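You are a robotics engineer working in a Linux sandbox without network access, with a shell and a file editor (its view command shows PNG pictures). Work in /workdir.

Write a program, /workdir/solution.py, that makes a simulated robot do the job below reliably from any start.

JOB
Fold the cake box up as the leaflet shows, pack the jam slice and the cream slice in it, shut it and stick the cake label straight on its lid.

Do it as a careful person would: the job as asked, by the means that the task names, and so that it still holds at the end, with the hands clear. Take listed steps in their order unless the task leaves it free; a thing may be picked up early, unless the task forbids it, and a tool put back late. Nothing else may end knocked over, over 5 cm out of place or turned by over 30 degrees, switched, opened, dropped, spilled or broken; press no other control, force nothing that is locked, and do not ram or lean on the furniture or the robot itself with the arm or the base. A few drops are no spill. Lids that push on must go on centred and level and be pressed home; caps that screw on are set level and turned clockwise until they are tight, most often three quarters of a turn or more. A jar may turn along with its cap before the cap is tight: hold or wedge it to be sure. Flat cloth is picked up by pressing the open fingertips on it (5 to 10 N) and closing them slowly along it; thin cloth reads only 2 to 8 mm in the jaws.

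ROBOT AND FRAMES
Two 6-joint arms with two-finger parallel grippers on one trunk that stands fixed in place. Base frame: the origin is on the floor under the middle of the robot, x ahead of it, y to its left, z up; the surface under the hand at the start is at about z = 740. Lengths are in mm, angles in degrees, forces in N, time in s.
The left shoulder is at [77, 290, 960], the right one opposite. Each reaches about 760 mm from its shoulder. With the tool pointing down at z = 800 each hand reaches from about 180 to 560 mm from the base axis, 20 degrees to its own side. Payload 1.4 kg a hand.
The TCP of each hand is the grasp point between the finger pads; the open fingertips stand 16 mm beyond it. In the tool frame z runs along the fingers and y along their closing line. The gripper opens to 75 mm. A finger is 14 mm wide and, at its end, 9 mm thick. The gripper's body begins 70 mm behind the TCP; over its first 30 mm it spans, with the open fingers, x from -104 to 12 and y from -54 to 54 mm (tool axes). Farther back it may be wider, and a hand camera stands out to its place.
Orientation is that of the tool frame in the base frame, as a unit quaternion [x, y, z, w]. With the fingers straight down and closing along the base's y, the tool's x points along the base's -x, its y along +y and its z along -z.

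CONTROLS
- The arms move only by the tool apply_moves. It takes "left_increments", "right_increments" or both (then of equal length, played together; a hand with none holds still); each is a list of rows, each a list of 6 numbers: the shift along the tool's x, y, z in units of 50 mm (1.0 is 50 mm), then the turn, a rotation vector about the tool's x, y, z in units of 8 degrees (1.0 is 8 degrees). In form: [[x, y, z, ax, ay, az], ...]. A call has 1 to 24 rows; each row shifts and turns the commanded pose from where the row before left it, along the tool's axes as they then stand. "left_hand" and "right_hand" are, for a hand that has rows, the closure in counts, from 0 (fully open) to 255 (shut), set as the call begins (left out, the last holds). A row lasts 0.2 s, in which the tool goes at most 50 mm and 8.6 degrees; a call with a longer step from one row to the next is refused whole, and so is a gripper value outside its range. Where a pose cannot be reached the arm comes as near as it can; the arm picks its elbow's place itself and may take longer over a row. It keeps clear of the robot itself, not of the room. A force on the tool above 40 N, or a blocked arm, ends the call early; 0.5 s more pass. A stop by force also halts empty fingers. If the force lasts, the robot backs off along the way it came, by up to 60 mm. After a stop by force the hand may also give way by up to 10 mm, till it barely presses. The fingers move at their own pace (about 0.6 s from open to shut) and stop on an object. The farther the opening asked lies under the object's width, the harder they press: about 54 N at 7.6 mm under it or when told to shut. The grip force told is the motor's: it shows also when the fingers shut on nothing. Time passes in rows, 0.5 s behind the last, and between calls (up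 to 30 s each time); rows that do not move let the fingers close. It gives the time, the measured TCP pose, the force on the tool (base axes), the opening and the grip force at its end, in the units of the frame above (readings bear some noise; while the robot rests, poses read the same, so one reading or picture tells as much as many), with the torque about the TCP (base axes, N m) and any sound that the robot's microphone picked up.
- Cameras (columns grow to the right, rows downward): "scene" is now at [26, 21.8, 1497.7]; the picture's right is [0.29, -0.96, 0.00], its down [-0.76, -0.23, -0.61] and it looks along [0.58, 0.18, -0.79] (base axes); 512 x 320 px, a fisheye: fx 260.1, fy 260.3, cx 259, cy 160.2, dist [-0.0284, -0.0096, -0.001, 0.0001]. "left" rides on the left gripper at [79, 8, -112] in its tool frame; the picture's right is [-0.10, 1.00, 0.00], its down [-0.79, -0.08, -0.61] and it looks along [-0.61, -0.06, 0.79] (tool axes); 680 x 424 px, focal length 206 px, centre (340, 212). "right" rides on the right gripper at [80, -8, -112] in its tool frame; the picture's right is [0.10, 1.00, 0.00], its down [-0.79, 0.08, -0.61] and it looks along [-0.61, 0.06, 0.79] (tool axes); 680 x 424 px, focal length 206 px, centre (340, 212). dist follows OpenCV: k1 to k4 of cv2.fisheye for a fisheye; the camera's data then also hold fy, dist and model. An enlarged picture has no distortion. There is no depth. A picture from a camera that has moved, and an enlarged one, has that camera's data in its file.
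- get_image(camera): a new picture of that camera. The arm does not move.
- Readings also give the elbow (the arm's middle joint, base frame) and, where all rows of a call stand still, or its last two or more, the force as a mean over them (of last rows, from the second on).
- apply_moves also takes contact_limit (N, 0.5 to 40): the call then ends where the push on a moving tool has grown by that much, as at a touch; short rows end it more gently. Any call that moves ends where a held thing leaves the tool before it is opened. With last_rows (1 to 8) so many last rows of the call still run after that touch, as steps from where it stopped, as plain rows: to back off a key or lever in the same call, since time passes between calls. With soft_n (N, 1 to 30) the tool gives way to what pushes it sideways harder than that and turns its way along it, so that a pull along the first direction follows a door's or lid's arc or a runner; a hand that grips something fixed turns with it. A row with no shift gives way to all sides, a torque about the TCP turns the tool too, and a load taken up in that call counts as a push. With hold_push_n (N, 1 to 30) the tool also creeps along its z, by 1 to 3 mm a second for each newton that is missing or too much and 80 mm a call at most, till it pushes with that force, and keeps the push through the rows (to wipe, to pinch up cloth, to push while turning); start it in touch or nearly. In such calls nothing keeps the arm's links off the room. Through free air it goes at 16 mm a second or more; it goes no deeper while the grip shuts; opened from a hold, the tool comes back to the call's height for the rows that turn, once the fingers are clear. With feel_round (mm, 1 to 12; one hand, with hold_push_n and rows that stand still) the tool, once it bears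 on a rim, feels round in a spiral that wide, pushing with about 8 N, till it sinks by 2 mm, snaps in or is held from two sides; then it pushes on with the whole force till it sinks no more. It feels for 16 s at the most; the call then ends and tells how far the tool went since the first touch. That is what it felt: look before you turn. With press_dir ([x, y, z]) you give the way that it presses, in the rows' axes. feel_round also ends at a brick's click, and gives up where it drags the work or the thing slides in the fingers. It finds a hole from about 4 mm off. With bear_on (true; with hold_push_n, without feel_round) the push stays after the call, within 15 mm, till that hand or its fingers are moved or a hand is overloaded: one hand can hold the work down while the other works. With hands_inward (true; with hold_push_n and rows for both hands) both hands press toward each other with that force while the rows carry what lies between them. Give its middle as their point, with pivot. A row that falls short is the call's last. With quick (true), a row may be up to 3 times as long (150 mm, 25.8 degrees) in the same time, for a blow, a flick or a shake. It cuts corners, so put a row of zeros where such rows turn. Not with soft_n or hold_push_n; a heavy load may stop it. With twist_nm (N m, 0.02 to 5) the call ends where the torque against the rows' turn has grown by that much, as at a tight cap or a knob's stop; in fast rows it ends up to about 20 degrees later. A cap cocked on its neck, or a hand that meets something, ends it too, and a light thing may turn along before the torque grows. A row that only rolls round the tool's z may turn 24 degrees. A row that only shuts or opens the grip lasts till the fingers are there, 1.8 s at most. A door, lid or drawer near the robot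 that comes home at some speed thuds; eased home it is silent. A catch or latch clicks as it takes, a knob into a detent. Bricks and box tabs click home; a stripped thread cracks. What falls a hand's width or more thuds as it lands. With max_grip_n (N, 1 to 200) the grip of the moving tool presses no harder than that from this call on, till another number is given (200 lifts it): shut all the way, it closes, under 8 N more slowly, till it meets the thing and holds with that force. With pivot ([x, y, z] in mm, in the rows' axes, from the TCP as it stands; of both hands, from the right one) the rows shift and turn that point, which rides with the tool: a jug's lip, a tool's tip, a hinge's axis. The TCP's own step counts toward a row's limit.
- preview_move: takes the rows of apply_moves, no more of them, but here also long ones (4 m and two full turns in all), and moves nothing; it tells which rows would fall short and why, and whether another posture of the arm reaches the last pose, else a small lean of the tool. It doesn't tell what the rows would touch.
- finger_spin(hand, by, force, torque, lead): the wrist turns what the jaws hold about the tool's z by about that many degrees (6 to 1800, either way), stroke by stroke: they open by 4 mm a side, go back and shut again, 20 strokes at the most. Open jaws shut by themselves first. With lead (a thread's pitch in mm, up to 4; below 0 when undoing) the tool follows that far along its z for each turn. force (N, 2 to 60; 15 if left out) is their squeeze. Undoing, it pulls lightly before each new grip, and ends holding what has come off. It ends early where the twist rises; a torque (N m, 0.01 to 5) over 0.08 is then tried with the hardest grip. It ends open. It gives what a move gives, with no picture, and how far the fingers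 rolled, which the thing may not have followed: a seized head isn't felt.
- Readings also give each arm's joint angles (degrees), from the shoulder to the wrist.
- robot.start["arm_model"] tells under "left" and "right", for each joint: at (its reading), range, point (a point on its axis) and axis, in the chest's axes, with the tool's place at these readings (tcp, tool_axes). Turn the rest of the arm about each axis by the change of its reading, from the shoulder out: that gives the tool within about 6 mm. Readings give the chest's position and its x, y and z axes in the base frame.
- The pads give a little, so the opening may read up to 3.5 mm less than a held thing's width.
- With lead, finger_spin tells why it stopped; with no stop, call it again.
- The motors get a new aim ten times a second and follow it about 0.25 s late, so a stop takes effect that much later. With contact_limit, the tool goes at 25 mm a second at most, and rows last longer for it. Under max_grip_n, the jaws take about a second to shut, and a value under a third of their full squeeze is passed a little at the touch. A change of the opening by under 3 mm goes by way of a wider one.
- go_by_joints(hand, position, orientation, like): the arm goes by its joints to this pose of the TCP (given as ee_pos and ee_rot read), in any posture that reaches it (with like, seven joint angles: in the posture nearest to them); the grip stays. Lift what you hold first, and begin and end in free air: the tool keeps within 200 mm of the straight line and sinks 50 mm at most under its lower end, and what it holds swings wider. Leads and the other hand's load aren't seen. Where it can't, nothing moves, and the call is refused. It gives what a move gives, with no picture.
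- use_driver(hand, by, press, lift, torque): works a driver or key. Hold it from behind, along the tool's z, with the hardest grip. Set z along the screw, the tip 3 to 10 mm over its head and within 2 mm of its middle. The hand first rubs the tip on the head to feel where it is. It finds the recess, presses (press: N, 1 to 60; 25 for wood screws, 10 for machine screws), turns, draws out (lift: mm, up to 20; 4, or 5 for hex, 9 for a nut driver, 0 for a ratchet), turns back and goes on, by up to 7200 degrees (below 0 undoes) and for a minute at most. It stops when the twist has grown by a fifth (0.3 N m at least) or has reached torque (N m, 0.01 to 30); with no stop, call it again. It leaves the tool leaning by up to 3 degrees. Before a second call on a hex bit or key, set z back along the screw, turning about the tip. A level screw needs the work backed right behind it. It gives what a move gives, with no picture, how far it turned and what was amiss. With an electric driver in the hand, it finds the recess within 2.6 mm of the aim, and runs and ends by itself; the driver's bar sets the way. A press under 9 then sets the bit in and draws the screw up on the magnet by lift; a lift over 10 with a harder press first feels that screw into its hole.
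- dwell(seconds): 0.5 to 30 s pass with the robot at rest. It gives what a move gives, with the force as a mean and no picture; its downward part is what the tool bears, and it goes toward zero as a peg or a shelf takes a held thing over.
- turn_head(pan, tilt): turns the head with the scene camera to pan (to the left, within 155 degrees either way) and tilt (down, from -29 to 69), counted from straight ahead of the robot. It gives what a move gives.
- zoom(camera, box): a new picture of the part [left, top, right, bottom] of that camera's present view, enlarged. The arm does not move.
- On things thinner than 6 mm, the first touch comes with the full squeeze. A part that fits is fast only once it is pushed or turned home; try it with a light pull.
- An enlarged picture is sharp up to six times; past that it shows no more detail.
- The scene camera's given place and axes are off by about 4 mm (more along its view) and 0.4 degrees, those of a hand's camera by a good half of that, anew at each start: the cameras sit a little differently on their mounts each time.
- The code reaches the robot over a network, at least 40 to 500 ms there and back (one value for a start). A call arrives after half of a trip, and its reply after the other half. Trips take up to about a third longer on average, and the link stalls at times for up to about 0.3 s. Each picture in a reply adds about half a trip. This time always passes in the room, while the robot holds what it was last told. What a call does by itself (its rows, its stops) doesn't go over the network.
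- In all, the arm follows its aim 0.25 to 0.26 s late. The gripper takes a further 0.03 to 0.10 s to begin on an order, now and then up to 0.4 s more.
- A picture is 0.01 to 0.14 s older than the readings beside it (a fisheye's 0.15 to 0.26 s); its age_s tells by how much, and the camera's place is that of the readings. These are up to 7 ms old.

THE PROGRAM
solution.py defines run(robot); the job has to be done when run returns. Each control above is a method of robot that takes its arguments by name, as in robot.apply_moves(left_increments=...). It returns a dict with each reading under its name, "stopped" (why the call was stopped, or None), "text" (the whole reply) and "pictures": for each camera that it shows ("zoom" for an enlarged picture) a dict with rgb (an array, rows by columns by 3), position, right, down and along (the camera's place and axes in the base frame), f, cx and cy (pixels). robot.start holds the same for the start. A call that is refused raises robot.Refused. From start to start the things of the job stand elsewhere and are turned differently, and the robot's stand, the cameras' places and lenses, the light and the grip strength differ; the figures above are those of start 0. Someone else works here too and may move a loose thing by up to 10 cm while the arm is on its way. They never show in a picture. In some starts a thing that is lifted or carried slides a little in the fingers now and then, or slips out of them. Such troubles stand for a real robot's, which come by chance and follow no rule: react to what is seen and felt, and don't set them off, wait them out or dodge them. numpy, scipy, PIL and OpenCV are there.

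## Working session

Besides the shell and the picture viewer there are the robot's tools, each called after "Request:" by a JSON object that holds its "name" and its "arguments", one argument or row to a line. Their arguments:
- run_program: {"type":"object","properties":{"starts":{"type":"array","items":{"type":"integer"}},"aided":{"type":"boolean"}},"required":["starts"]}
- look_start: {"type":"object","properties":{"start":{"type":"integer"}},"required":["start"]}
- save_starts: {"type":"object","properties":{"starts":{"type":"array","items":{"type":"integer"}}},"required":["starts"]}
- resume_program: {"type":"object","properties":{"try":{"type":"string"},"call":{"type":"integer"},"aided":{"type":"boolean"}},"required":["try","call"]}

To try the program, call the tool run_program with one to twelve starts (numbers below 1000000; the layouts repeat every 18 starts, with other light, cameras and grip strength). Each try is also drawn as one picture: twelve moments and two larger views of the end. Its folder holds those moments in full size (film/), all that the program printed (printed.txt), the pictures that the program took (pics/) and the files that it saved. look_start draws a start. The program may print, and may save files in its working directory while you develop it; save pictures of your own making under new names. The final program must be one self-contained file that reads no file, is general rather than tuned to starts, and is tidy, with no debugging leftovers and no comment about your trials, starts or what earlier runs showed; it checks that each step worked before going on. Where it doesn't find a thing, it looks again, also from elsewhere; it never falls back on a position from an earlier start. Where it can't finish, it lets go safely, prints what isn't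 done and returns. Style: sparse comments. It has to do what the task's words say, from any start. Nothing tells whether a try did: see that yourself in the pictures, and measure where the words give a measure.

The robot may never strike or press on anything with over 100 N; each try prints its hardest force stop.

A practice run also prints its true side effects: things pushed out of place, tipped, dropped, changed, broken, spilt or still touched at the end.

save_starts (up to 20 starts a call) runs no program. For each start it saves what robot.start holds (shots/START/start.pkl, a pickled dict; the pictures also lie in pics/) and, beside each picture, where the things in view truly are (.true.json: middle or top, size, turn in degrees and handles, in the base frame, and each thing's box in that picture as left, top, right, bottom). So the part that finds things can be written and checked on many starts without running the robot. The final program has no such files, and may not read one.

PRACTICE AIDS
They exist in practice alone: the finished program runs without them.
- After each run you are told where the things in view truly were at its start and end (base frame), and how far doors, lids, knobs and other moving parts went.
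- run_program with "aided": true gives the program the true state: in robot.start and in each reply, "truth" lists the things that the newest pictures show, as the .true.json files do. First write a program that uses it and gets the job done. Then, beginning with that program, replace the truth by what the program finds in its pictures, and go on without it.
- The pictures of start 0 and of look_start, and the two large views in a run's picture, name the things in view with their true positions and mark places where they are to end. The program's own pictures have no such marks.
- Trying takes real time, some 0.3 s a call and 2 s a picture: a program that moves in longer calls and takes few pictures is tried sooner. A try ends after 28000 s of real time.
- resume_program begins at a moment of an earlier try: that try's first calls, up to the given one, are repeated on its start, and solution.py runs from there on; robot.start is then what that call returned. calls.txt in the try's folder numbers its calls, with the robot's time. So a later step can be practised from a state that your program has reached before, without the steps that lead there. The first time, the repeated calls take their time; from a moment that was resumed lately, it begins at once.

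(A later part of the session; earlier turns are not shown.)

```bash
cd /workdir; sed -n 766,1040p solution.py
```

```text
# ---- keeping track of things

HAND_BALLS = vec((0, 0, 0, 22), (0, 0, -30, 45), (0, 0, -70, 62), (-50, 0, -100, 68), (0, 0, -120, 70),
    (70, 0, -112, 42), (-44, 0, -166, 72), (-100, 0, -166, 55))


def arm_cover(b, c):
    """Where the arms may hide things in the picture."""
    img = np.zeros(c['rgb'].shape[:2], np.uint8)
    for h in HANDS:
        p, R, _, at = fk(h, b.joints(h))
        balls = [(p + R @ ball[:3], ball[3]) for ball in HAND_BALLS] + [(P, 70) for j in (2, 3, 4)
            for P in np.linspace(at[j], at[j + 1], 8)]
        for P, r in balls:
            cv2.circle(img, np.clip(project(c, P), -9000.0, 9000.0).astype(int).tolist(),
                int(r * c['f'] / max((P - c['position']) @ c['along'], 50)), 1, -1)
    return img > 0


def slope(img):
    return np.stack([cv2.Sobel(img, -1, 1, 0), cv2.Sobel(img, -1, 0, 1)], -1) / 8


def depths(R, t, eye, rays):
    """Where each ray from eye meets the nearest panel, in lengths of that ray."""
    e = np.einsum('ki,kij->kj', eye - t, R)[:, None]
    d = rays @ R
    at = -e[..., 2] / (d[..., 2] + 1e-12)
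    return np.where(panel_at(e + d * at[..., None]) == np.arange(len(R))[:, None], at, np.inf).min(0)


class Sight:
    """An enlarged picture of the box, on which its edges can be laid."""

    def __init__(self, b, focus):
        self.focus = focus
        self.c = b.scene(focus)
        T = tones(cv2.GaussianBlur(self.c['rgb'], (0, 0), 0.8))
        red = T[..., 1] - b.pink
        self.pink = np.clip((red + 0.27) / 0.18, 0, 1)
        card = (self.pink > 0.7) & (red < 0.25)
        self.card = card & (T[..., 0] > np.median(T[..., 0][card] if card.any() else 0) - 0.9)
        self.near = cv2.dilate(self.pink, np.ones((3, 3)))
        self.arms = arm_cover(b, self.c)
        self.hidden = cv2.dilate((self.arms & (self.pink < 0.5)).astype(np.float32), np.ones((5, 5)))
        self.rim = slope(cv2.GaussianBlur(self.pink, (0, 0), 1)) / 0.3
        gx, gy = np.moveaxis(np.stack([slope(T[..., 0]), slope(T[..., 1]) * 1.5]), -1, 0)
        self.lines = cv2.GaussianBlur(np.stack([gx * gx, 2 * gx * gy, gy * gy], -1).sum(0), (0, 0), 1.2)

    def edges(self, O, B, A, which=slice(None)):
        """The edge points in sight: their numbers, places, pixels and normals, and on which side the box ends."""
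        c = self.c
        R, t = (vec(*x) for x in zip(*fold(A).values()))
        eye = (c['position'] - O) @ B
        i = np.arange(len(EDGE_AT))[which]
        k = EDGE_PANEL[i]
        t = t + R[:, :, 2] * np.sign(((eye - t) * R[:, :, 2]).sum(1))[:, None] * 0.75
        P = np.einsum('nij,nj->ni', R[k], EDGE_AT[i]) + t[k]
        along = np.einsum('nij,nj->ni', R[k], np.cross(Z, EDGE_OUT[i]))
        uv = project(c, O + P @ B.T)
        d = project(c, O + (P + along) @ B.T) - uv
        size = np.hypot(*d.T)
        n = np.c_[d[:, 1], -d[:, 0]] / size[:, None]
        beside = n @ vec(c['right'], c['down']) @ B * 1.6 * norm(eye) / c['f']
        here, behind, ahead = depths(R, t, eye, np.vstack([P, P - beside, P + beside]) - eye).reshape(3, -1)
        ok = (here > 0.997) & (size > 0.4 * np.median(size)) & in_view(c, O + P @ B.T,
            3) & (sample(self.hidden, uv[None])[0] < 0.5)
        return i[ok], P[ok], uv[ok], n[ok], (np.isfinite(ahead) * 1.0 - np.isfinite(behind))[ok]

    def strength(self, uv, n, side, offsets):
        """How much of an edge there is at these offsets along the normals."""
        if not len(uv):
            return np.zeros((0, len(offsets)))
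        at = uv[:, None] + n[:, None] * offsets[:, None]
        rim = (sample(self.rim, at) * n[:, None]).sum(-1) * side[:, None]
        line = np.sqrt(
            np.maximum((sample(self.lines, at) * np.c_[n[:, 0] ** 2, n[:, 0] * n[:, 1], n[:, 1] ** 2][:, None]).sum(-1),
            0))
        return np.where(side[:, None] != 0, np.clip(rim, 0, 1.2),
            0.8 * line / (line + 0.025) * sample(self.near, at)) * (1 - sample(self.hidden, at))

    def support(self, uv, n, side, reach):
        offsets = np.arange(-reach, reach + 0.1)
        return (self.strength(uv, n, side, offsets) * np.exp(-0.5 * (offsets / reach) ** 2)).max(1, initial=0) - 0.3

    def scan(self, O, B, A, hinge, mean, spread):
        """The best angle for one hinge; edges that the rest of the box explains count for little."""
        taken = np.zeros_like(self.pink)
        for p in self.edges(O, B, A, ~RIDES[hinge])[2].astype(int).tolist():
            cv2.circle(taken, p, 3, 1, -1)

        def worth(a):
            uv, n, side = self.edges(O, B, {**A, hinge: a}, RIDES[hinge])[2:]
            u, v = uv.astype(int).T
            return np.minimum(self.support(uv, n, side, 3),
                1 - 0.85 * taken[v, u]).sum() - 0.7 * ((a - mean) / spread) ** 2

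        return max(np.clip(mean + np.arange(-2.5 * spread, 2.5 * spread + 1, 3), -120, 172), key=worth)

    def refine(self, O, B, A, prior, reaches):
        mean, spread = vec(*[prior[n] for n in HINGES]).T
        stiff = np.r_[0.01, 0.01, 0.01, 2 / spread ** 2]
        for reach in reaches:
            i, P, uv, n, side = self.edges(O, B, A)
            offsets = np.arange(-reach - 1, reach + 1.1, 0.5)
            E = self.strength(uv, n, side, offsets)
            E *= np.pad((E[:, 1:-1] >= E[:, 2:]) & (E[:, 1:-1] > E[:, :-2]),
                ((0, 0), (1, 1))) * np.exp(-0.5 * (offsets / reach) ** 2)
            r = offsets[E.argmax(1)]
            weight = np.maximum(E.max(1, initial=0) - 0.15, 0) * np.where(side != 0, 1, 0.6)
            F = fold(A)
            moves = [X + 0 * P, Y + 0 * P, np.cross(Z, P) * np.radians(1)]
            for hinge in HINGES:
                parent, at, out, _ = PANELS[hinge]
                R, t = F[parent]
                moves.append(np.cross(R @ vec(out[1], -out[0], 0), P - R @ vec(*at, 0) - t) * np.radians(1) * RIDES[
                    hinge][i, None])
            J = ((project(self.c, O + (P + vec(*moves)) @ B.T) - uv) * n).sum(-1).T
            angles = vec(*[A[hinge] for hinge in HINGES])
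            x = np.zeros(len(stiff))
            for scale in (1, 0.5, 0.3, 0.3):
                w = weight / (1 + ((r - J @ x) / (reach * scale)) ** 2)
                x = np.linalg.solve(J.T @ (J * w[:, None]) + np.diag(stiff),
                    J.T @ (w * r) - stiff * np.r_[0, 0, 0, angles - mean])
            O = O + B @ vec(*x[:2], 0)
            B = B @ rot(Z, x[2])
            A = dict(zip(HINGES, angles + x[3:]))
        return O, B, A

    def fit(self, O, B, prior):
        """The share of the box's outline that fits, and its place, axes and hinge angles."""
        O, B, A = self.refine(O, B, {n: prior[n][0] for n in HINGES}, prior, (12, 8, 5))
        for _ in range(2):
            for hinge in sorted(HINGES, key=lambda n: -prior[n][1]):
                if prior[hinge][1] >= 6:
                    A[hinge] = self.scan(O, B, A, hinge, *prior[hinge])
            O, B, A = self.refine(O, B, A, prior, (4, 3, 2))
        uv, n, side = self.edges(O, B, A)[2:]
        return (self.support(uv, n, side, 2)[side != 0] > 0).sum() / ((side != 0).sum() + 5), O, B, A


def look(b, *away):
    """Measures the box; gives a function from its frame to the robot's, and its axes u and v."""

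    def fit_at(O, B):
        sight = Sight(b, O + B @ vec(0, 55, 20))
        return *sight.fit(O, B, b.prior), sight

    b.aside(*away)
    if not b.seen:
        best = fit_at(b.O, b.B)
        for turn, enough in ((0, 0.5 if b.exits else 0.78), (90, 0.6), (-90, 0.6), (180, 0.6)):
            if best[0] < enough and (not (turn and b.exits)):
                _, O, yaw = find_box(b.scene(), b.O, 170, {n: p[0] for n, p in b.prior.items()},
                    heading(b.B) + turn + np.arange(-48, 49, 6.0))
                best = max(best, fit_at(O, rot(Z, yaw)), key=lambda f: f[0])
        if best[0] < 0.45:
            raise Upset('the box is not clear to see')
        _, b.O, b.B, b.A, b.sight = best
        b.seen = True
    O, B = b.O, b.B
    return lambda *p: O + B @ vec(*p), *B.T[:2]


def confirm(b, *away, **least):
    """Checks that these hinges have been folded far enough."""
    look(b, *away)
    for hinge, angle in least.items():
        if b.A[hinge] < angle:
            raise Upset(f'hinge {hinge} stands at {b.A[hinge]:.0f} degrees')
        b.prior[hinge] = (b.A[hinge], min(b.prior[hinge][1], 6))


def moved(b):
    """Whether there is card where there was none at the last look."""
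    now = Sight(b, b.sight.focus)
    before = cv2.dilate(np.maximum(b.sight.pink, b.sight.hidden), np.ones((11, 11))) > 0.3
    stray = cv2.morphologyEx((now.card & ~now.arms & ~before).astype(np.uint8), cv2.MORPH_OPEN, np.ones((5, 5))).sum()
    return stray > 450


def unmoved(b):
    if moved(b):
        raise Upset('the box has been moved')


def views_of(b, name):
    """Pictures to look for a thing in, with where to look and how far round."""
    h, near, reach = ('right', vec(440, -390, TABLE + 75), 190) if name == LABEL else ('left',
        vec(440, 230, TABLE + 27), 260)
    b.stow(h)
    if name in b.things:
        yield (b.scene(b.things[name][0], 50), b.things[name][0], 90)
    yield (b.scene(), near, reach)
    for y in (near[1], near[1] / 2):
        b.go(h, (vec(340, y, 980), DOWN), hold=1)
        c = b.hand_view(h)[0]
        b.stow(h)
        yield (c, near, reach)


def locate(b, name):
    for c, near, reach in views_of(b, name):
        score, P, yaw = found = find(c, name, near, reach)
        if reach > 90:
            score, P, yaw = max(find(b.scene(P, 50), name, P, 20), found, key=lambda f: f[0] - 0.2 * (f is found))
        if score > 0.6:
            b.things[name] = (P, yaw)
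            return P, yaw
    raise Upset(f'the {name} is not to be seen')


def close_look(b, h, name):
    """Where the hand's camera sees the thing under the fingers, unless it has been moved."""
    P, yaw = b.things[name]
    score, Q, turn = find(b.hand_view(h)[0], name, P, 25, yaw, close=name in SLICES)
    turn = (turn - yaw + 90) % 180 - 90
    if score < 0.58 or norm(Q - P) > 20 or abs(turn) > 10:
        raise Upset(f'the {name} has been moved')
    return Q


# ---- creasing the blank


def release(b, h):
    """Lets go of what the hand holds or pins down, by the way noted for it."""
    before, gap, after = b.exits.pop(h)
    if before:
        b.go(h, *before)
        b.grip(h, gap)
    b.go(h, 25, *after)


def pin(b, h, P, R, N, side, up=80):
    """Holds the card down at P with the force N."""
    spot = (0, 8 * side, 16)
    b.go(h, tip(P + Z * 70, R, spot), 35, tip(P + Z * 6, R, spot), gap=0)
    b.settle(h)
    unmoved(b)
    b.exits[h] = ((), 0, [tip(P, R, spot, -Z * 3), tip(P + Z * 8, R, spot), 45, tip(P + Z * up, R, spot)])
    b.go(h, 15, tip(P, R, spot, -Z * 4), tip(P, R, spot, -Z * N))


def against(b, h, *way, share=0.6, turn=8.5):
    """One hand works while the other, which pins the card, pushes back."""
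    p, R, F, spot = b.aim[OTHER[h]]
    b.path(**{h: way, OTHER[h]: [(p, R, Z * F[2] - w[2] * (share, share, 0), spot) for w in way if not np.isscalar(w)]},
        turn=turn)


def arc(hinge, out, camera, spot=-8):
    """Way points round a hinge: angle, radius, height, the tool's lean, and forces inward, down and onward."""
    R = frame(-Z, camera)
    spot = (0, spot * np.sign(R[:, 1] @ out), 16)

    def point(a, r, up=0, lean=-3, inward=0, down=0, onward=0):
        d = out * cosd(a) + Z * sind(a)
        return tip(hinge + d * r + Z * up, rot(cross(Z, out), lean) @ R, spot, -d * inward - Z * down
            + (Z * cosd(a) - out * sind(a)) * onward)

    return point


def lift(b, h, f, L, *then, push=7):
    """Raises a flat panel of length L by pushing on its edge."""
    b.go(h, f(0, L + 8, 65), 35, f(0, L + 8, 5), gap=0)
    b.settle(h, 2)
    edge = f(0, L, 0, -3, push + 1, 4)
    against(b, h, 8, f(0, L + 8, 0, -3, 0, 5), f(0, L, 0, -3, 3, 5), edge, edge, 5, f(6, L, 0, -3, push),
        f(12, L, 0, -1, push), 8, f(20, L, 0, 7, push), f(30, L, 0, 18, push), *[f(*p) for p in then], turn=6)


def side_flap(b, h, v):
```

```bash
cd /workdir; sed -n 1580,1910p solution.py
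```

```text
    if b.clicks > clicks:
        expect(ow=(89.5, 2), wt=(93, 3), iw=(86, 3))
    else:
        expect(ow=(75, 15), iw=(70, 15))
    confirm(b, *[k for k in HANDS if k not in b.exits], **{h[0] + 'ow': 80, h[0] + 'iw': 70})


def wing_in(b, h):
    """Pushes the lid's wing back upright if it has been knocked outward."""
    hinge = h[0] + 'lw'
    b.expect(**{hinge: (90, 12)})
    W, U, V = look(b, h)
    s = SIDE[h]
    e = slant(V)
    wall = b.A['bw']
    lid = wall + b.A['l']

    def f(a, r):
        P = W(s * (78 + r * cosd(a)), 46, 0) + 52 * e(wall) + 52 * e(lid) + e(lid + 90) * r * sind(a)
        return tip(P, rot(V, s * 24) @ rot(U, 12) @ frame(-Z, -V), (0, -8 * s, 16))

    if b.A[hinge] < 85:
        b.go(h, 25, f(62, 62), f(52, 38), gap=0)
        b.settle(h)
        b.go(h, 8, f(75, 31), f(92, 30), f(108, 30), hold=1)
        b.go(h, 15, f(85, 31), f(60, 40), 30, f(62, 75))
        confirm(b, h, **{hinge: 76})


# ---- the lid and its label


def follow(b, h, bias, across, *way, gap=None):
    """Goes through the way points and makes up, across the given axis, for what the load holds the fingers back."""
    for p, R, F, spot in way:
        for _ in range(4):
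            b.go(h, 8, (p + bias, R, F, spot), turn=5, gap=gap)
            miss = p + R @ vec(*spot) - b.at(h)
            miss -= across * (miss @ across)
            bias = np.clip(bias + 0.8 * miss, -25, 25)
            if norm(miss) < 1.6:
                break
    return bias


def backstop(b, h):
    """Sets the shut fingers against the back wall; gives how far behind its place that wall's top then is."""
    U, V = b.B.T[:2]
    s = SIDE[h]
    R = rot(V, s * 58) @ rot(U, -11) @ frame(-Z, -V)
    wall = 46.8 + 42 / np.tan(np.radians(b.A['bw']))

    def f(u, v, z, force=0):
        return tip(b.O + b.B @ vec(s * u, v, z), R, (7.5, 0, 16), -V * force)

    way = [f(150, -10, 95), f(135, 70, 85), f(40, 66, 45), f(-10, 62, 35)]
    b.go(h, *way, gap=0)
    b.settle(h)
    b.exits[h] = ((), 0, [way[3], 48, *way[2::-1]])
    b.go(h, 6, f(-10, wall + 2, 35), f(-10, wall, 35, 1.5), hold=2)
    return (b.at(h) - b.O) @ V - wall


def tuck_in(b, h):
    """Bends the tuck flap in and leads the lid by it into the box, while the other hand keeps the box from sliding."""
    s = SIDE[h]
    g = OTHER[h]
    hold_front(b, g, 42, 42, 4, 90, max(350, b.table['edge'] + 60))
    W, U, V = look(b, h)
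    e = slant(V)
    hinge = W(s * 36, 46, 0.7) + 52 * e(b.A['bw'])
    lid, flap = b.A['bw'] + b.A['l'], b.A['tf']

    def tool(lean):
        return rot(U, lean) @ rot(V, s * 15) @ frame(-Z, s * U)

    far = np.sign(tool(0)[:, 1] @ V)

    def edge(lid, flap, lean, force=0, shift=0):
        return tip(hinge + 89.6 * e(lid) + 46.4 * e(lid + flap) + shift, tool(lean), (7.5, -far * 34, 3),
            -force * e(lid))

    def push(lid, flap, lean, force, gap=44):
        outer = 8 * (lid + flap < 180 + lean)
        P = hinge + 89.6 * e(lid) + (29 + outer) * e(lid + flap) - 0.75 * e(lid + flap + 90)
        return tip(P, tool(lean), (7.5, -far * (gap / 2 + outer), 16), -force * e(lid))

    def press(lid, lean, gap, force, up=0):
        return tip(hinge + 60 * e(lid) - 0.75 * e(lid + 90) + Z * up, tool(lean), (7.5, far * gap / 2, 16), -Z * force)

    b.go(h, edge(lid, flap, 28, 0, V * 20 + Z * 35), 30, edge(lid, flap, 28, 0, V * 20 - Z * 4), gap=44)
    bias = follow(b, h, np.zeros(3), U, edge(lid, flap, 28, 0, V * 8))
    b.expect(l=(95, 70), tf=(80, 18), llw=(88, 5), rlw=(88, 5))
    bias = follow(b, h, bias, U, edge(lid + 1, flap + 7, 28, 1, -Z * 3), edge((lid + 55) / 2, (flap + 70) / 2, 28, 1.5),
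        edge(53, 71, 24, 2.5), push(64, 87, 15, 3), push(73, 99, 6, 3.5), push(80, 104, -2, 3.8))
    bias = follow(b, h, bias, U, push(88, 104, -7, 3.8, 38), gap=38)
    release(b, g)
    hinge = hinge + V * backstop(b, g)
    down = ((100, 107, -8), (112, 109, -3), (125, 111, 10), (137, 111, 22), (147, 111, 30), (156, 109, 30))
    bias = follow(b, h, bias, U, *[push(*p, 4, 38) for p in down])
    for lid, lean, gap, force in ((160, 20, 42, 2), (163, 8, 54, 2), (172, -5, 62, 3), (180, -5, 62, 4)):
        bias = follow(b, h, bias, U, press(lid, lean, gap, force), gap=gap)
    p, *rest = press(180, -5, 62, 7)
    b.go(h, 6, (p + bias, *rest), hold=2)
    b.go(h, 6, press(180, -5, 62, 0), press(180, -5, 62, 0, 12), 30, press(180, -5, 62, 0, 70))
    release(b, g)
    look(b, *HANDS)
    b.prior.update(l=(b.A['l'], 10), tf=(b.A['tf'], 10))


def press_home(b, h):
    """Presses the lid down and draws it forward, so that the tuck flap bears on the front wall."""
    W, U, V = look(b, *HANDS)
    s = SIDE[h]
    R = rot(U, 25) @ rot(V, s * 15) @ frame(-Z, s * U)
    far = np.sign(R[:, 1] @ V)

    def f(gap, z, force=0):
        return tip(W(s * 25, -7, z), R, (7.5, far * gap / 2, 16), -Z * force)

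    b.go(h, f(70, 120), f(70, 85), gap=70)
    b.settle(h)
    b.go(h, 10, f(70, 54), f(70, 53, 8), hold=2)
    b.expect(l=(90, 10), tf=(85, 10), bw=(88, 2.5))
    for gap in (58, 49, 44, 39, 50, 62):
        b.go(h, 6, f(gap, 53, 8 if gap < 60 else 0), gap=gap, max_grip_n=6, hold=3)
    b.go(h, 10, f(62, 70), 35, f(62, 120), max_grip_n=200)


def shut_lid(b):
    look(b, *HANDS)
    h = 'left' if b.O[1] > 15 else 'right'
    if b.A['l'] < -20:
        tuck_in(b, h)
    if b.A['l'] < 65:
        raise Upset('the tuck flap has missed the box')
    press_home(b, h)
    confirm(b, *HANDS, l=82)


def check_label(b, h):
    """A label that is well held shows its strawberry between the fingers, above their tips."""
    c = b.hand_view(h)[0]
    p, R = b.pose(h)
    y, z = np.meshgrid(np.arange(-14, 15.0), np.arange(-40, 61.0))
    red = cv2.blur(tones(sample(c['rgb'], project(c, p + np.stack(np.broadcast_arrays(-45, y, z), -1) @ R.T)))[..., 1],
        (9, 7))
    if red.max() - np.median(red) < 0.6 or z.flat[red.argmax()] > 10:
        raise Upset('the label is not in the fingers')


def take_label(b, h):
    """Bows the label up between the fingers, so that they keep off its glue."""
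    b.stow(h)
    look(b, OTHER[h])
    P, yaw = locate(b, LABEL)
    along = rot(Z, yaw)[:, 1]
    R = frame(-Z, -along)
    P = P - along * 24.5
    b.go(h, tip(P + Z * 60, R), tip(P + Z * 25, R), gap=62)
    b.settle(h, 2)
    P = close_look(b, h, LABEL) - along * 24.5
    b.go(h, tip(P + Z * 12, R), 8, tip(P + Z * 5, R))
    b.settle(h, 2)

    def depth():
        return P[2] - b.at(h)[2]

    for k in range(5):
        if depth() < 3.2:
            b.nudge(h, -Z * min(4 - depth(), 6) - along * 2 * (k > 2), 4)
    # sinking while the jaws close slowly makes the label bow upward
    b.grip(h, 52)
    b.exits[h] = ([tip(P + Z * 4, R)], 58, [tip(P + Z * 60, R)])
    b.nudge(h, -Z * 7, 1, gap=38.5, max_grip_n=6, hold=1)
    for _ in range(3):
        if depth() < 8.5 or b.gap(h) > 45:
            b.nudge(h, -Z * 2 - along * 1.5, 1.2, hold=1)
    b.grip(h, 38.5, rows=2)
    b.go(h, 8, tip(P + Z * 8, R), hold=1)
    check_label(b, h)
    b.exits[h] = ((25, tip(P + Z * 40, R), 8, tip(P + Z * 2, R)), *b.exits[h][1:])
    b.go(h, 20, tip(P + Z * 40, R), hold=1)
    check_label(b, h)


def on_lid(b, c):
    score, P, yaw = find(c, LABEL, b.O + b.B @ vec(22, 0, 54), 40, heading(b.B), (210, 130, 145))
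    return (P, yaw) if score > 0.5 else None


def lay_label(b):
    h = 'right'
    take_label(b, h)
    W = bring_over(b, h, lambda W: [tip(W(22, -27, z), frame(-Z, -b.B[:, 1])) for z in (115, 80)])
    U, V = b.B.T[:2]
    R = frame(-Z, -V)
    Q = W(22, -27, 54.5)
    b.settle(h, 2)
    b.go(h, 8, tip(Q, R), hold=1)
    b.settle(h)
    del b.exits[h]
    # small steps let the bow out gently, so that the label drops straight
    for gap in (43, 46.5, 50, 58):
        b.grip(h, gap, rows=2)
    for _ in range(3):
        b.go(h, 10, tip(Q + Z * 30, R), hold=1)
        if on_lid(b, b.hand_view(h)[0]):
            return
        # it may cling to a finger: wipe its far end on to the lid
        b.go(h, 10, tip(Q + Z * 2, R), *[tip(Q, rot(U, -lean) @ R, (-7.5, 0, 16)) for lean in (10, 32)], hold=2)
    raise Upset('the label is not on the lid')


def press_label(b):
    h = 'right'
    look(b, *HANDS)
    found = on_lid(b, b.sight.c)
    if not found:
        raise Upset('the label is not on the lid')
    P, yaw = found
    along = rot(Z, yaw)[:, 1]
    R = frame(-Z, -along)
    b.go(h, tip(P + Z * 50, R), gap=12)
    for v in (0, -24, 24):
        Q = P + along * v
        b.go(h, tip(Q + Z * 12, R), hold=1)
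        b.go(h, 8, tip(Q, R), tip(Q, R, F=-Z * 5), hold=2)
        b.go(h, 15, tip(Q + Z * 12, R))
    b.go(h, tip(Q + Z * 70, R))
    confirm(b, *HANDS, l=82)
    found = on_lid(b, b.sight.c)
    if not found:
        raise Upset('the label is not on the lid')
    if abs(found[1] - heading(b.B)) > 10:
        raise Undone('the label sits crooked')


# ---- the job


def back_off(b):
    """Lets go with both hands, the working one first, and moves them aside."""
    for h in sorted(HANDS, key=lambda h: h in b.exits):
        with suppress(Upset, b.robot.Refused):
            p, R = b.pose(h)
            if h in b.exits:
                release(b, h)
            elif p[2] < TABLE + 150:
                b.go(h, (p, R))
                b.grip(h, b.gap(h) + 22)
                b.go(h, 20, (p - R[:, 2] * 40, R), (p - R[:, 2] * 40 + Z * 40, R))
    for h in HANDS:
        with suppress(Upset, b.robot.Refused):
            b.aside(h)


def attempt(b, step, *args):
    for _ in range(3):
        before = dict(b.prior)
        try:
            return step(b, *args)
        except (Upset, b.robot.Refused) as upset:
            trouble = str(upset)
        # the hinges now stand somewhere between where they were and where they should be
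        for hinge, (mean, spread) in b.prior.items():
            b.prior[hinge] = ((2 * mean + before[hinge][0]) / 3, max(spread, abs(mean - before[hinge][0]) / 3.5))
        back_off(b)
    raise Undone(trouble)


def fold_box(b):
    attempt(b, calibrate)
    for name in (LABEL, *SLICES):
        attempt(b, locate, name)
    stops = stages(b)
    first = first_hand(b)
    second = OTHER[first]
    moves = [(first, SIDE[first])]
    if b.B[0, 1] < 0:
        # the lid points at the robot: each hand turns the blank half of the way
        stops.insert(0, (np.maximum(stops[1][0], (380, -np.inf, 0)), 0))
        second = 'left'
        moves = [('left', 1), ('right', 1)]
    room = free_room(b, stops, (first, second))
    for name in sorted(SLICES, key=lambda n: b.things[n][0][0]):
        attempt(b, make_room, name, *room)
    attempt(b, side_flap, first, -18 if b.O[0] > 345 else 18)
    for move, stop in zip(moves, stops):
        attempt(b, slide_box, *move, stop)
    attempt(b, side_flap, second, 18)
    for h in ('right', 'left'):
        attempt(b, lid_wing, h)
    attempt(b, slide_box, 'right', 1, stops[-2])
    for step in (start_front, tuck_flap, back_wall, front_wall):
        attempt(b, step)
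    attempt(b, slide_box, 'right', 1, stops[-1])
    for h in ('right', 'left'):
        attempt(b, ear, h, 'b')
        attempt(b, ear, h, 'f')
        attempt(b, side_wall, h)
    attempt(b, wing_in, 'left')
    back_off(b)


def pack_slices(b):
    for name, u in zip(SLICES, (33, -31)):
        attempt(b, pack, name, u)


def shut_box(b):
    attempt(b, wing_in, 'right')
    attempt(b, shut_lid)


def label_box(b):
    attempt(b, lay_label)
    attempt(b, press_label)


def run(robot):
    b = Bot(robot)
    parts = {'folding the box': fold_box, 'packing the slices': pack_slices, 'shutting the box': shut_box,
        'sticking the label on': label_box}
    try:
        for name in list(parts):
            parts[name](b)
            del parts[name]
    except Exception as trouble:
        print(f"Not done: {', '.join(parts)} ({trouble})")
    back_off(b)
```

```bash
cd /workdir; tail -62 runs/096_start220/calls.txt | cut -c1-220; ls runs/096_start220/pics/*.png | tail -22 | xargs -n1 basename | tr '\n' ' '; echo; tail -30 runs/096_start213/calls.txt | cut -c1-200; ls runs/096_start213; cat mont.py; cat dev/fv.py
```

```text
435 693.5 s apply_moves
436 694.3 s apply_moves
437 695.4 s apply_moves
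438 696.8 s apply_moves
439 701.0 s apply_moves
440 701.9 s apply_moves
441 703.8 s apply_moves
442 705.0 s apply_moves
443 705.9 s apply_moves
444 706.9 s apply_moves
445 707.7 s apply_moves
446 708.9 s apply_moves
447 709.8 s apply_moves
448 710.6 s apply_moves
449 711.8 s apply_moves
450 712.8 s apply_moves
451 713.6 s apply_moves
452 714.6 s apply_moves
453 715.4 s apply_moves
454 716.3 s apply_moves
455 717.1 s apply_moves
456 718.1 s apply_moves
457 718.9 s apply_moves
458 720.6 s apply_moves
459 721.8 s apply_moves
460 722.6 s apply_moves
461 723.9 s apply_moves
462 725.1 s apply_moves
463 726.1 s apply_moves
464 727.0 s apply_moves
465 727.8 s apply_moves
466 729.2 s apply_moves
467 731.2 s apply_moves
468 733.5 s apply_moves
469 736.5 s apply_moves
470 736.6 s zoom
471 738.1 s get_image
472 738.4 s zoom
473 739.9 s get_image
474 740.2 s zoom
475 741.7 s get_image
476 742.0 s zoom
477 743.5 s get_image
478 743.9 s zoom
479 745.3 s zoom
480 746.8 s get_image
481 747.1 s zoom
482 748.5 s get_image
483 748.9 s zoom
484 750.3 s get_image
485 750.6 s zoom
486 752.1 s get_image
487 752.4 s zoom
488 753.9 s zoom
489 755.4 s get_image
490 755.7 s zoom
491 757.2 s get_image
492 757.5 s zoom
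493 759.1 s get_image
494 759.4 s zoom
495 760.9 s get_image
496 761.2 s zoom
522_scene.png 523_zoom.png 524_scene.png 525_zoom.png 526_zoom.png 527_scene.png 528_zoom.png 529_scene.png 530_zoom.png 531_scene.png 532_zoom.png 533_scene.png 534_zoom.png 535_zoom.png 536_scene.png 537_zoom.png 538_scene.png 539_zoom.png 540_scene.png 541_zoom.png 542_scene.png 543_zoom.png 
475 963.1 s apply_moves
476 964.4 s apply_moves
477 966.0 s apply_moves
478 967.2 s apply_moves
479 969.0 s apply_moves
480 970.3 s apply_moves
481 971.5 s apply_moves
482 972.9 s apply_moves
483 974.2 s apply_moves
484 975.9 s apply_moves
485 977.1 s apply_moves
486 978.4 s apply_moves
487 980.3 s apply_moves
488 981.7 s apply_moves
489 983.1 s apply_moves
490 984.4 s apply_moves
491 986.2 s apply_moves
492 987.5 s apply_moves
493 989.1 s apply_moves
494 990.4 s apply_moves
495 991.6 s apply_moves
496 992.9 s apply_moves
497 994.4 s apply_moves
498 995.6 s apply_moves
499 996.9 s apply_moves
500 998.8 s apply_moves
501 1001.7 s apply_moves
502 1004.3 s apply_moves
503 1007.7 s apply_moves
504 1008.2 s zoom
calls.txt
film
film.png
pics
printed.txt
solution.py
import sys,cv2,numpy as np
# mont.py out cols width files...
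out,cols,w=sys.argv[1],int(sys.argv[2]),int(sys.argv[3])
ims=[]
for f in sys.argv[4:]:
    i=cv2.imread(f); i=cv2.resize(i,(w,int(i.shape[0]*w/i.shape[1])),interpolation=cv2.INTER_AREA)
    cv2.putText(i,f.split('/')[-1][:-4],(3,14),0,0.5,(0,255,255),1); ims.append(i)
rows=[]
for k in range(0,len(ims),cols):
    r=ims[k:k+cols]; h=max(i.shape[0] for i in r); R=np.zeros((h,w*cols,3),np.uint8)
    for j,i in enumerate(r): R[:i.shape[0],j*w:(j+1)*w]=i
    rows.append(R)
cv2.imwrite('/workdir/pics/'+out+'.png',np.vstack(rows))
import sys,glob,numpy as np
from PIL import Image,ImageDraw
runs=sorted(glob.glob(f'/workdir/runs/{sys.argv[1]}_start*')); im=Image.new('RGB',(6*250,(len(runs)+1)//2*250))
for k,r in enumerate(runs):
    fs=sorted(glob.glob(r+'/pics/*.png'),key=lambda f:int(f.split('/')[-1].split('_')[0])); n=lambda f:int(f.split('/')[-1].split('_')[0])
    left=[f for f in fs if f.endswith('left.png')][-1]; Z=[f for f in fs if f.endswith('zoom.png') and n(f)>n(left)]
    right=[f for f in fs if f.endswith('right.png') and n(f)>n(left)][0]; shut=[f for f in Z if n(f)<n(right)][-2]
    for j,f in enumerate((Z[3],shut,Z[-1])):
        a=Image.open(f); w,h=a.size; a=a.crop((w*.15,h*.25,w*.85,h*.95)).resize((250,250),Image.LANCZOS); ImageDraw.Draw(a).text((4,4),f'{r[-3:]} {n(f)}',fill='yellow'); im.paste(a,((k%2*3+j)*250,k//2*250))
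im.save('/tmp/a.png')
```

```bash
cd /workdir; sed -n 366,465p solution.py; sed -n 572,600p solution.py; sed -n 1195,1262p solution.py;  sed -n 1355,1434p solution.py
```

```text
# ---- the card


def mirror(half):
    return half + [(-u, v) for u, v in half[::-1]]


def panel_table():
    """Each panel's parent, a point on its hinge, the way it lies from there, and its outline."""
    notch = [(10.5 * sind(a), -98 + 10.5 * cosd(a)) for a in (0, 45, 90)]
    corner = [(51.3 + 22 * cosd(a), 212.1 + 22 * sind(a)) for a in (0, 30, 60, 90)]
    lobe = [(83.3, 48.6), (121, 48.6), (125.2, 53), (125.2, 81), (100, 95.5), (83.3, 97)]
    wing = [(77.3, 100.5), (84, 101.6), (90.7, 104.1), (100.7, 111.6), (121.4, 138.3), (121.4, 167.8), (77.3, 182.6)]
    table = {'base': (None, None, None, mirror([(85.6, -46), (85.6, 46)])),
        'fw': ('base', (0, -46), (0, -1), mirror(notch + [(83.3, -98), (83.3, -46)])),
        'bw': ('base', (0, 46), (0, 1), mirror([(83.3, 46), (83.3, 98)])),
        'l': ('bw', (0, 98), (0, 1), mirror([(77.3, 98), (77.3, 187.6)])),
        'tf': ('l', (0, 187.6), (0, 1), mirror([(73.3, 187.6)] + corner))}
    for n, s in (('r', 1), ('l', -1)):
        side = (('fe', 'fw', 83.3, [(u, -v) for u, v in lobe]), ('be', 'bw', 83.3, lobe), ('lw', 'l', 77.3, wing),
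            ('ow', 'base', 85.6, [(85.6, -47), (137.9, -47), (137.9, 47), (85.6, 47)]),
            ('wt', n + 'ow', 137.9, [(137.9, -44.2), (142.6, -44), (142.6, 44), (137.9, 44.2)]),
            ('iw', n + 'wt', 142.6, [(142.6, -44), (193.3, -41.2), (193.3, 41.2), (142.6, 44)]))
        for name, parent, hinge, outline in side:
            table[n + name] = (parent, (s * hinge, 0), (s, 0), [(s * u, v) for u, v in outline])
    return table


PANELS = panel_table()
NAMES = list(PANELS)
HINGES = NAMES[1:]


def fold(A):
    """Turn and shift of every panel in the box's frame, for the hinge angles A."""
    F = {'base': (np.eye(3), Z * 0.75)}
    for name in HINGES:
        parent, at, out, _ = PANELS[name]
        R, t = F[parent]
        Q = expm(vec(out[1], -out[0], 0) * A.get(name, 0))
        hinge = vec(*at, 0)
        F[name] = (R @ Q, t + R @ (hinge - Q @ hinge))
    return F


def corners(A):
    return [vec(*PANELS[n][3]) @ R[:, :2].T + t for n, (R, t) in fold(A).items()]


def panel_map():
    img = np.full((700, 820), -1, np.int16)
    for k, panel in enumerate(PANELS.values()):
        cv2.fillPoly(img, [np.round((vec(*panel[3]) * 2 + (409.5, 209.5)) * 16).astype(np.int32)], k, cv2.LINE_8, 4)
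    return img


PANEL_MAP = panel_map()


def panel_at(P):
    return PANEL_MAP[np.clip(P[..., 1] * 2 + 210, 0, 699).astype(int), np.clip(P[..., 0] * 2 + 410, 0, 819).astype(int)]


def edge_points(step):
    """Points on the panels' edges in the flat blank, their outward normals, and their panels."""
    rows = []
    for k, panel in enumerate(PANELS.values()):
        outline = vec(*panel[3])
        after = np.roll(outline, -1, 0)
        turn = np.sign((outline[:, 0] * after[:, 1] - outline[:, 1] * after[:, 0]).sum())
        for a, d in zip(outline, after - outline):
            n = int(norm(d) / step)
            for t in (np.arange(n) + 0.5) / max(n, 1):
                out = vec(d[1], -d[0]) * turn / norm(d)
                beyond = panel_at(a + d * t + out)
                if beyond < 0 or PANELS[NAMES[beyond]][0] != NAMES[k]:
                    rows.append((*a + d * t, 0, *out, 0, k))
    rows = vec(*rows)
    return rows[:, :3], rows[:, 3:6], rows[:, 6].astype(int)


def hangs_on(name, hinge):
    return name is not None and (name == hinge or hangs_on(PANELS[name][0], hinge))


def rides(hinge):
    """Which edge points move when this hinge turns."""
    _, at, out, _ = PANELS[hinge]
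    on_axis = (EDGE_PANEL == NAMES.index(hinge)) & (abs((EDGE_AT[:, :2] - at) @ out) < 0.1)
    return np.array([hangs_on(n, hinge) for n in NAMES])[EDGE_PANEL] & ~on_axis


EDGE_AT, EDGE_OUT, EDGE_PANEL = edge_points(4)
RIDES = {n: rides(n) for n in HINGES}
ON_RIM = panel_at(EDGE_AT + EDGE_OUT * 6) < 0


# ---- pictures

        yaws = yaw + np.arange(-8, 9, 2.0)
    return score, near, yaw


def silhouette(A, eye, mm):
    """The box with the hinge angles A as it covers the table, seen from eye (box frame)."""
    n = int(256 / mm) * 2 + 1
    img = np.zeros((n, n), np.uint8)
    for P in corners(A):
        P = eye + (P - eye) * (eye[2] / (eye[2] - P[:, 2:]))
        cv2.fillPoly(img, [np.round((P[:, :2] / mm + n // 2) * 16).astype(np.int32)], 255, cv2.LINE_AA, 4)
    return img.astype(np.float32) / 255


def find_box(c, near, reach, A, yaws):
    """Score, rough place and turn of the box, from its pink outline."""
    mm = 5
    level = np.percentile(plan_view(c, (480, 0), TABLE, 250, 10)[0][..., 1], 20)
    red = plan_view(c, near, TABLE, reach + 260, mm)[0][..., 1] - level
    shape = silhouette(A, (c['position'] - near) @ rot(Z, np.mean(yaws)), mm)
    score, at, yaw = match(np.clip(np.minimum(red - 0.12, 0.9 - red) / 0.15, 0, 1), shape, yaws, mm, 0.05)
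    return score, near + at, yaw


def step_at(profile, width):
    return int(np.convolve(profile, np.r_[np.ones(width), -np.ones(width)], 'valid').argmax()) + width


def find_table(c, O, B):
# ---- moving the blank about


def handle_at(b, end):
    """Where along the box open jaws come down round the upright inner wall."""
    top = b.A[end + 'wt']
    return np.clip(137.9 + 4.7 * cosd(top) + 38 * cosd(top + b.A[end + 'iw']), 130, 165)


def track(b, start, goal, A):
    """Places and axes of the box on its way, kept between the robot and the leaflet."""
    P = np.vstack(corners(A))
    way = []
    for t in np.linspace(0, 1, 9):
        O = start[0] + (goal[0] - start[0]) * t
        B = rot(Z, start[1] + (goal[1] - start[1]) * t)
        x = P @ B[0]
        if 0 < t < 1:
            O[0] = max(min(O[0], b.table['foot'] - x.max()), 180 - x.min())
        way.append((O, B))
    return way


def slide_box(b, h, s, goal):
    """Slides the box to a place and turn, by the inner wall at its right (s = 1) or left end."""
    look(b, *HANDS)
    way = track(b, (b.O, goal[1] + turned(heading(b.B) - goal[1])), goal, b.A)
    u = handle_at(b, 'r' if s > 0 else 'l')

    def f(O, B, up=0, u=141):
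        toward = np.sign((shoulder(h) - O - B[:, 0] * s * 141) @ B[:, 0])
        for lean in range(0, 22, 3):
            Q = B @ rot(Y, toward * lean) @ rot(X, 18 * (b.A['bw'] > 30))
            w = tip(O + B @ vec(s * u, 0, 2) + Q @ Z * (26 + up), Q @ frame(-Z, -s * SIDE[h] * Y))
            if slack(h, *w[:2]) > 8:
                break
        return w

    b.go(h, f(*way[0], 50, u), f(*way[0], 32, u), gap=45)
    b.settle(h)
    unmoved(b)
    b.go(h, 15, f(*way[0], 0, u))
    b.grip(h, 0, 20)
    b.O, b.B = way[-1]
    b.go(h, 35, *[f(*w) for w in way[1:]], turn=7, hold=1)
    b.grip(h, 45)
    b.go(h, f(*way[-1], 55))
    look(b, *HANDS)
    if norm(b.O - goal[0]) > 28 or abs(turned(heading(b.B) - goal[1])) > 12:
        raise Upset('the box did not follow the hand')


def feeder_points(b):
    P, yaw = b.things[LABEL]
    return P + vec(*[(u, v, 0) for u in np.linspace(-60, 60, 5) for v in np.linspace(-35, 108, 5)]) @ rot(Z, yaw).T


def first_hand(b):
    """The hand with more room at its side flap."""
    O, B = b.O, b.B
    feeder = (feeder_points(b) - O) @ B
    if B[0, 1] < 0 or ((feeder[:, 0] < 335) & (abs(feeder[:, 1] - 15) < 130)).any():
        return 'left'
    room = {h: slack(h, *tip(O + B @ vec(s * 175, -18, 30), B @ rot(Y, s * 52) @ frame(-Z, -Y))[:2])
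        for h, s in SIDE.items()}
    return 'right' if room['left'] < min(3, room['right']) else 'left'


    b.things[name] = (Q + Z * 20, turn)
    if norm((locate(b, name)[0] - Q)[:2]) > 35:
        raise Upset(f'the {name} is not where it was put')


def bring_over(b, h, way):
    """Carries what the hand holds over the box; again if the box is moved meanwhile."""
    start = b.aim[h]
    for _ in range(3):
        W = look(b)[0]
        b.go(h, 35, *way(W))
        if not moved(b):
            return W
        b.go(h, 35, *way(W)[::-1], start)
    raise Upset('the box does not stay in place')


def in_box(b, name):
    at = (locate(b, name)[0] - b.O) @ b.B
    return abs(at[0]) < 68 and abs(at[1]) < 28


def pack(b, name, u):
    h = 'left'
    b.stow(h)
    look(b, 'right')
    if in_box(b, name):
        return
    lean = take_slice(b, name, grasps(*b.things[name], (20, 28, 12), (0, 10, -10, 25, -25)))[1]
    p, R = b.aim[h][:2]
    b.go(h, 35, (p + Z * 30, R))

    def way(W):
        return [tip(W(*P), slice_grip(heading(b.B) + 90, lean)) for P in ((-190, -8, 95), (u, 2, 88), (u, 2, 66))]

    Q = bring_over(b, h, way)(u, 2, 8.5)
    R = slice_grip(heading(b.B) + 90, lean)
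    check_grip(b, name)
    b.settle(h, 2)
    b.go(h, 15, tip(Q + Z * 6, R))
    b.settle(h)
    b.exits[h] = ((8, tip(Q, R), tip(Q, R)), 50, [tip(Q + Z * 90, R)])
    release(b, h)
    b.things[name] = (Q + Z * 20, heading(b.B) + 90)
    if not in_box(b, name):
        raise Upset(f'the {name} is not in the box')


# ---- setting up the tray


def hold_front(b, h, u, lean=39, down=9, angle=88, x=None):
    """Takes the front wall and presses the box down by it; with x, draws the box there first."""
    if h in b.exits:
        return
    U, V = look(b, *HANDS)[1:]
    start = min(b.A['fw'], 90)
    s = SIDE[h]

    def f(a, back=0, down=0):
        R = rot(U, 90 - a) @ rot(V, s * lean) @ frame(-Z, s * U)
        return tip(b.O + b.B @ vec(s * u, -46 - 28 * cosd(a), 28 * sind(a)) - R[:, 2] * back + Z * back * 0.3, R,
            F=-Z * down)

    b.go(h, f(start, 65), f(start, 32), gap=30)
    b.settle(h)
    unmoved(b)
    b.go(h, 15, f(start))
    b.grip(h, 0, 30)
    if x:
        b.O = vec(x, *b.O[1:])
        start = angle
        b.go(h, 20, f(start))
        b.settle(h, 2)
    b.exits[h] = ([f(87)], 24, [f(86, 35), f(86, 70)])
    b.expect(fw=(87, 2.5))
    b.go(h, 10, f(start, 0, 4), f(angle, 0, down), turn=4)


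def finger_depth(R, n, height):
```

```bash
cd /workdir; ls runs/096_start220/pics/*.png | xargs -n1 basename | tr '\n' ' ' | tail -c 900; echo; sed -n 385,435p runs/096_start220/calls.txt | tr '\n' ';'; ls runs/096_start220/film; cat dev/dbg.py | cut -c1-220
```

```text
png 164_zoom.png 168_zoom.png 176_zoom.png 180_zoom.png 191_zoom.png 195_zoom.png 207_zoom.png 211_zoom.png 231_zoom.png 235_zoom.png 243_zoom.png 246_zoom.png 254_zoom.png 257_zoom.png 262_zoom.png 272_zoom.png 281_zoom.png 307_zoom.png 330_zoom.png 334_zoom.png 338_zoom.png 347_zoom.png 357_zoom.png 389_zoom.png 390_zoom.png 397_zoom.png 398_zoom.png 401_left.png 406_zoom.png 408_zoom.png 418_zoom.png 419_zoom.png 420_zoom.png 423_left.png 428_zoom.png 430_zoom.png 439_zoom.png 440_zoom.png 442_zoom.png 446_zoom.png 453_zoom.png 517_zoom.png 518_scene.png 519_zoom.png 520_scene.png 521_zoom.png 522_scene.png 523_zoom.png 524_scene.png 525_zoom.png 526_zoom.png 527_scene.png 528_zoom.png 529_scene.png 530_zoom.png 531_scene.png 532_zoom.png 533_scene.png 534_zoom.png 535_zoom.png 536_scene.png 537_zoom.png 538_scene.png 539_zoom.png 540_scene.png 541_zoom.png 542_scene.png 543_zoom.png 
385 637.7 s apply_moves;386 637.8 s zoom;387 638.8 s apply_moves;388 639.6 s apply_moves;389 641.0 s apply_moves;390 641.9 s apply_moves;391 642.9 s apply_moves;392 643.9 s apply_moves;393 645.4 s apply_moves;394 647.6 s apply_moves;395 647.7 s zoom;396 648.1 s zoom;397 650.4 s apply_moves;398 650.5 s zoom;399 654.6 s apply_moves;400 655.5 s apply_moves;401 655.7 s zoom;402 657.1 s apply_moves;403 659.6 s apply_moves;404 660.7 s apply_moves;405 661.5 s apply_moves;406 662.3 s apply_moves;407 663.6 s apply_moves;408 663.7 s zoom;409 668.0 s apply_moves;410 669.0 s apply_moves;411 669.8 s apply_moves;412 670.6 s apply_moves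;413 671.9 s apply_moves;414 672.7 s apply_moves;415 673.5 s apply_moves;416 674.4 s apply_moves;417 676.2 s apply_moves;418 677.0 s apply_moves;419 678.9 s apply_moves;420 679.7 s apply_moves;421 680.5 s apply_moves;422 681.3 s apply_moves;423 682.8 s apply_moves;424 683.8 s apply_moves;425 684.6 s apply_moves;426 685.4 s apply_moves;427 686.3 s apply_moves;428 687.4 s apply_moves;429 688.2 s apply_moves;430 689.0 s apply_moves;431 689.9 s apply_moves;432 690.9 s apply_moves;433 691.9 s apply_moves;434 692.7 s apply_moves;435 693.5 s apply_moves;00_0s.png
01_52s.png
02_81s.png
03_145s.png
04_228s.png
05_321s.png
06_498s.png
07_655s.png
08_740s.png
09_749s.png
10_755s.png
11_761s.png
import sys,pickle,time,contextlib,traceback
np.set_printoptions(precision=1,suppress=True,linewidth=200)
note=print
STD=('clock','left_','right_','chest','head pan','left joints','right joints')
class D:
    n=0; hist=[]; marks=[]; ang={}; names=(); reply={}; d=None; upsets=[]; t0=time.time()
def truth(): return {t['name'].replace('cake box ',''):t for t in D.reply.get('truth',[])}
def world(P): O0,Q,Ot=D.d; return O0+Q@(V(*P)-Ot)
def dev_call(b,name,kw,r):
    D.n+=1; D.reply=r; ex=[l[:200] for l in r['text'].split('\n') if l and not l.startswith(STD+('stops so far',)) and l!='taken' and 'times; it has' not in l]
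    if ex: print(f'  [{D.n}]',ex)
    D.ang.update({''.join(w[0] for w in n.split()):t['now'] for n,t in truth().items() if 'now' in t})
    if 'cake box' in truth(): D.box=truth()['cake box']
    D.hist.append((D.n,name,kw,dict(b.cmd),{k:v for k,v in r.items() if k!='pictures'},{k:{a:x for a,x in v.items() if a!='rgb'} for k,v in r.get('pictures',{}).items()}))
def dev_lean(b,h,lean): pass
def dev_plan(b,ways,kw): pass
def touch(b,*a,**k): pass
def tell(b,*names): D.names=names
def mark(b,tag): D.marks.append((D.n,tag,dict(b.prior),b.O,b.B))
def dev_frame(b):
    t=getattr(D,'box',None)
    if t: D.d=(b.O,b.B@rot(Z,-t['yaw']),V(*t['centre'][:2],740)); print('CAL',D.n,b.O-D.d[2],round(heading(D.d[1]),2))
def dev_look(b,best):
    q,O,B,A,_=best; mark(b,sys._getframe(2).f_code.co_name); t=truth().get('cake box'); D.marks[-1]+=(q,O,B,dict(A))
    if t and D.d: Bt=D.d[1]@rot(Z,t['yaw']); print(D.n,f'LOOK q{q:.2f}',(Bt.T@(O-world((*t['centre'][:2],740))))[:2],round(logm(Bt.T@B)[2],1),f"tilt{t['tilt']}" if t.get('tilt') else '',*[f'{h}{D.ang.get(h,0):.0f}{A[h]-D
    else: print(D.n,f'LOOK q{q:.2f}',O[:2],round(heading(B),1),*[f'{h}{A[h]:.0f}' for h in HINGES if abs(A[h])>5])
def dev_stray(b,n): mark(b,'stray'); print(D.n,'STRAY',n)
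def dev_found(b,name,score,P,yaw):
    t=truth().get(name); mark(b,'found '+name)
    print(D.n,'FOUND',name,round(score,2),P,round(yaw),*(((P-world(t['centre']))[:2],round((yaw-t['yaw']-heading(D.d[1])+90)%180-90,1)) if t and D.d else()))
def dev_upset(b,step,e): D.upsets.append(f'{step.__name__}@{D.n}: {e}'); print(D.n,'UPSET',step.__name__,e)
def peek(b,h):
    if PEEK: b.call('get_image',camera=h); mark(b,'peek '+h+' '+sys._getframe(1).f_code.co_name)
def glance(b): b.scene(b.O+b.B@V(0,55,20)); mark(b,'glance')
def load(b,h):
    q=ik(h,*b.read(h))[0]; qc=ik(h,*b.cmd[h])[0]; p,R,J,_=fk(h,q); return np.linalg.solve(J.T,STIFFNESS*np.radians(qc-q)*1000)[:3]
def st(b,t,h):
    c=truth().get('cake box',{}); T={''.join(w[0] for w in n.split()) for n,x in truth().items() if 'now' in x}
    print(D.n,int(b.last['clock']),t,*[f'{n}={D.ang[n]:.0f}'+'?'*(n not in T) for n in D.names if n in D.ang],'|',*[int(x) for x in c.get('centre',())[:2]],c.get('yaw',''),c.get('tilt') or '',np.round((b.at(h)-b.O)@b.B).
job=run; BOTS=[]; bot_init=Bot.__init__
def keep(s,r): bot_init(s,r); BOTS.append(s)
Bot.__init__=keep
def run(robot):
    err=''
    with open('log.txt','w',buffering=1) as f,contextlib.redirect_stdout(f):
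        try: job(robot)
        except Exception as e: err=repr(e)[:100]+' '+' '.join(f'{t.name}:{t.lineno}' for t in traceback.extract_tb(e.__traceback__)[1:7]); print(traceback.format_exc())
    b=BOTS[0]; pickle.dump(D.hist,open('hist.pkl','wb')); pickle.dump((D.marks,b.error,dict(eye=b.eye,d=D.d,pink=b.pink,mount=b.mount,table=b.table,things=b.things)),open('marks.pkl','wb'))
    print(D.n,int(b.last['clock']),err,*D.upsets,*[l for l in open('log.txt') if l.startswith('Not done')],sep='; ')
```

```bash
cd /workdir; P=runs/096_start220/pics; Q=runs/096_start213/pics; python3 mont.py m 4 380 $P/440_zoom.png $P/442_zoom.png $P/446_zoom.png $P/453_zoom.png $P/517_zoom.png $P/519_zoom.png $Q/486_zoom.png $Q/554_zoom.png; ls $Q/*.png | tail -6
```

```text
runs/096_start213/pics/472_zoom.png
runs/096_start213/pics/473_zoom.png
runs/096_start213/pics/476_zoom.png
runs/096_start213/pics/479_zoom.png
runs/096_start213/pics/486_zoom.png
runs/096_start213/pics/554_zoom.png
```

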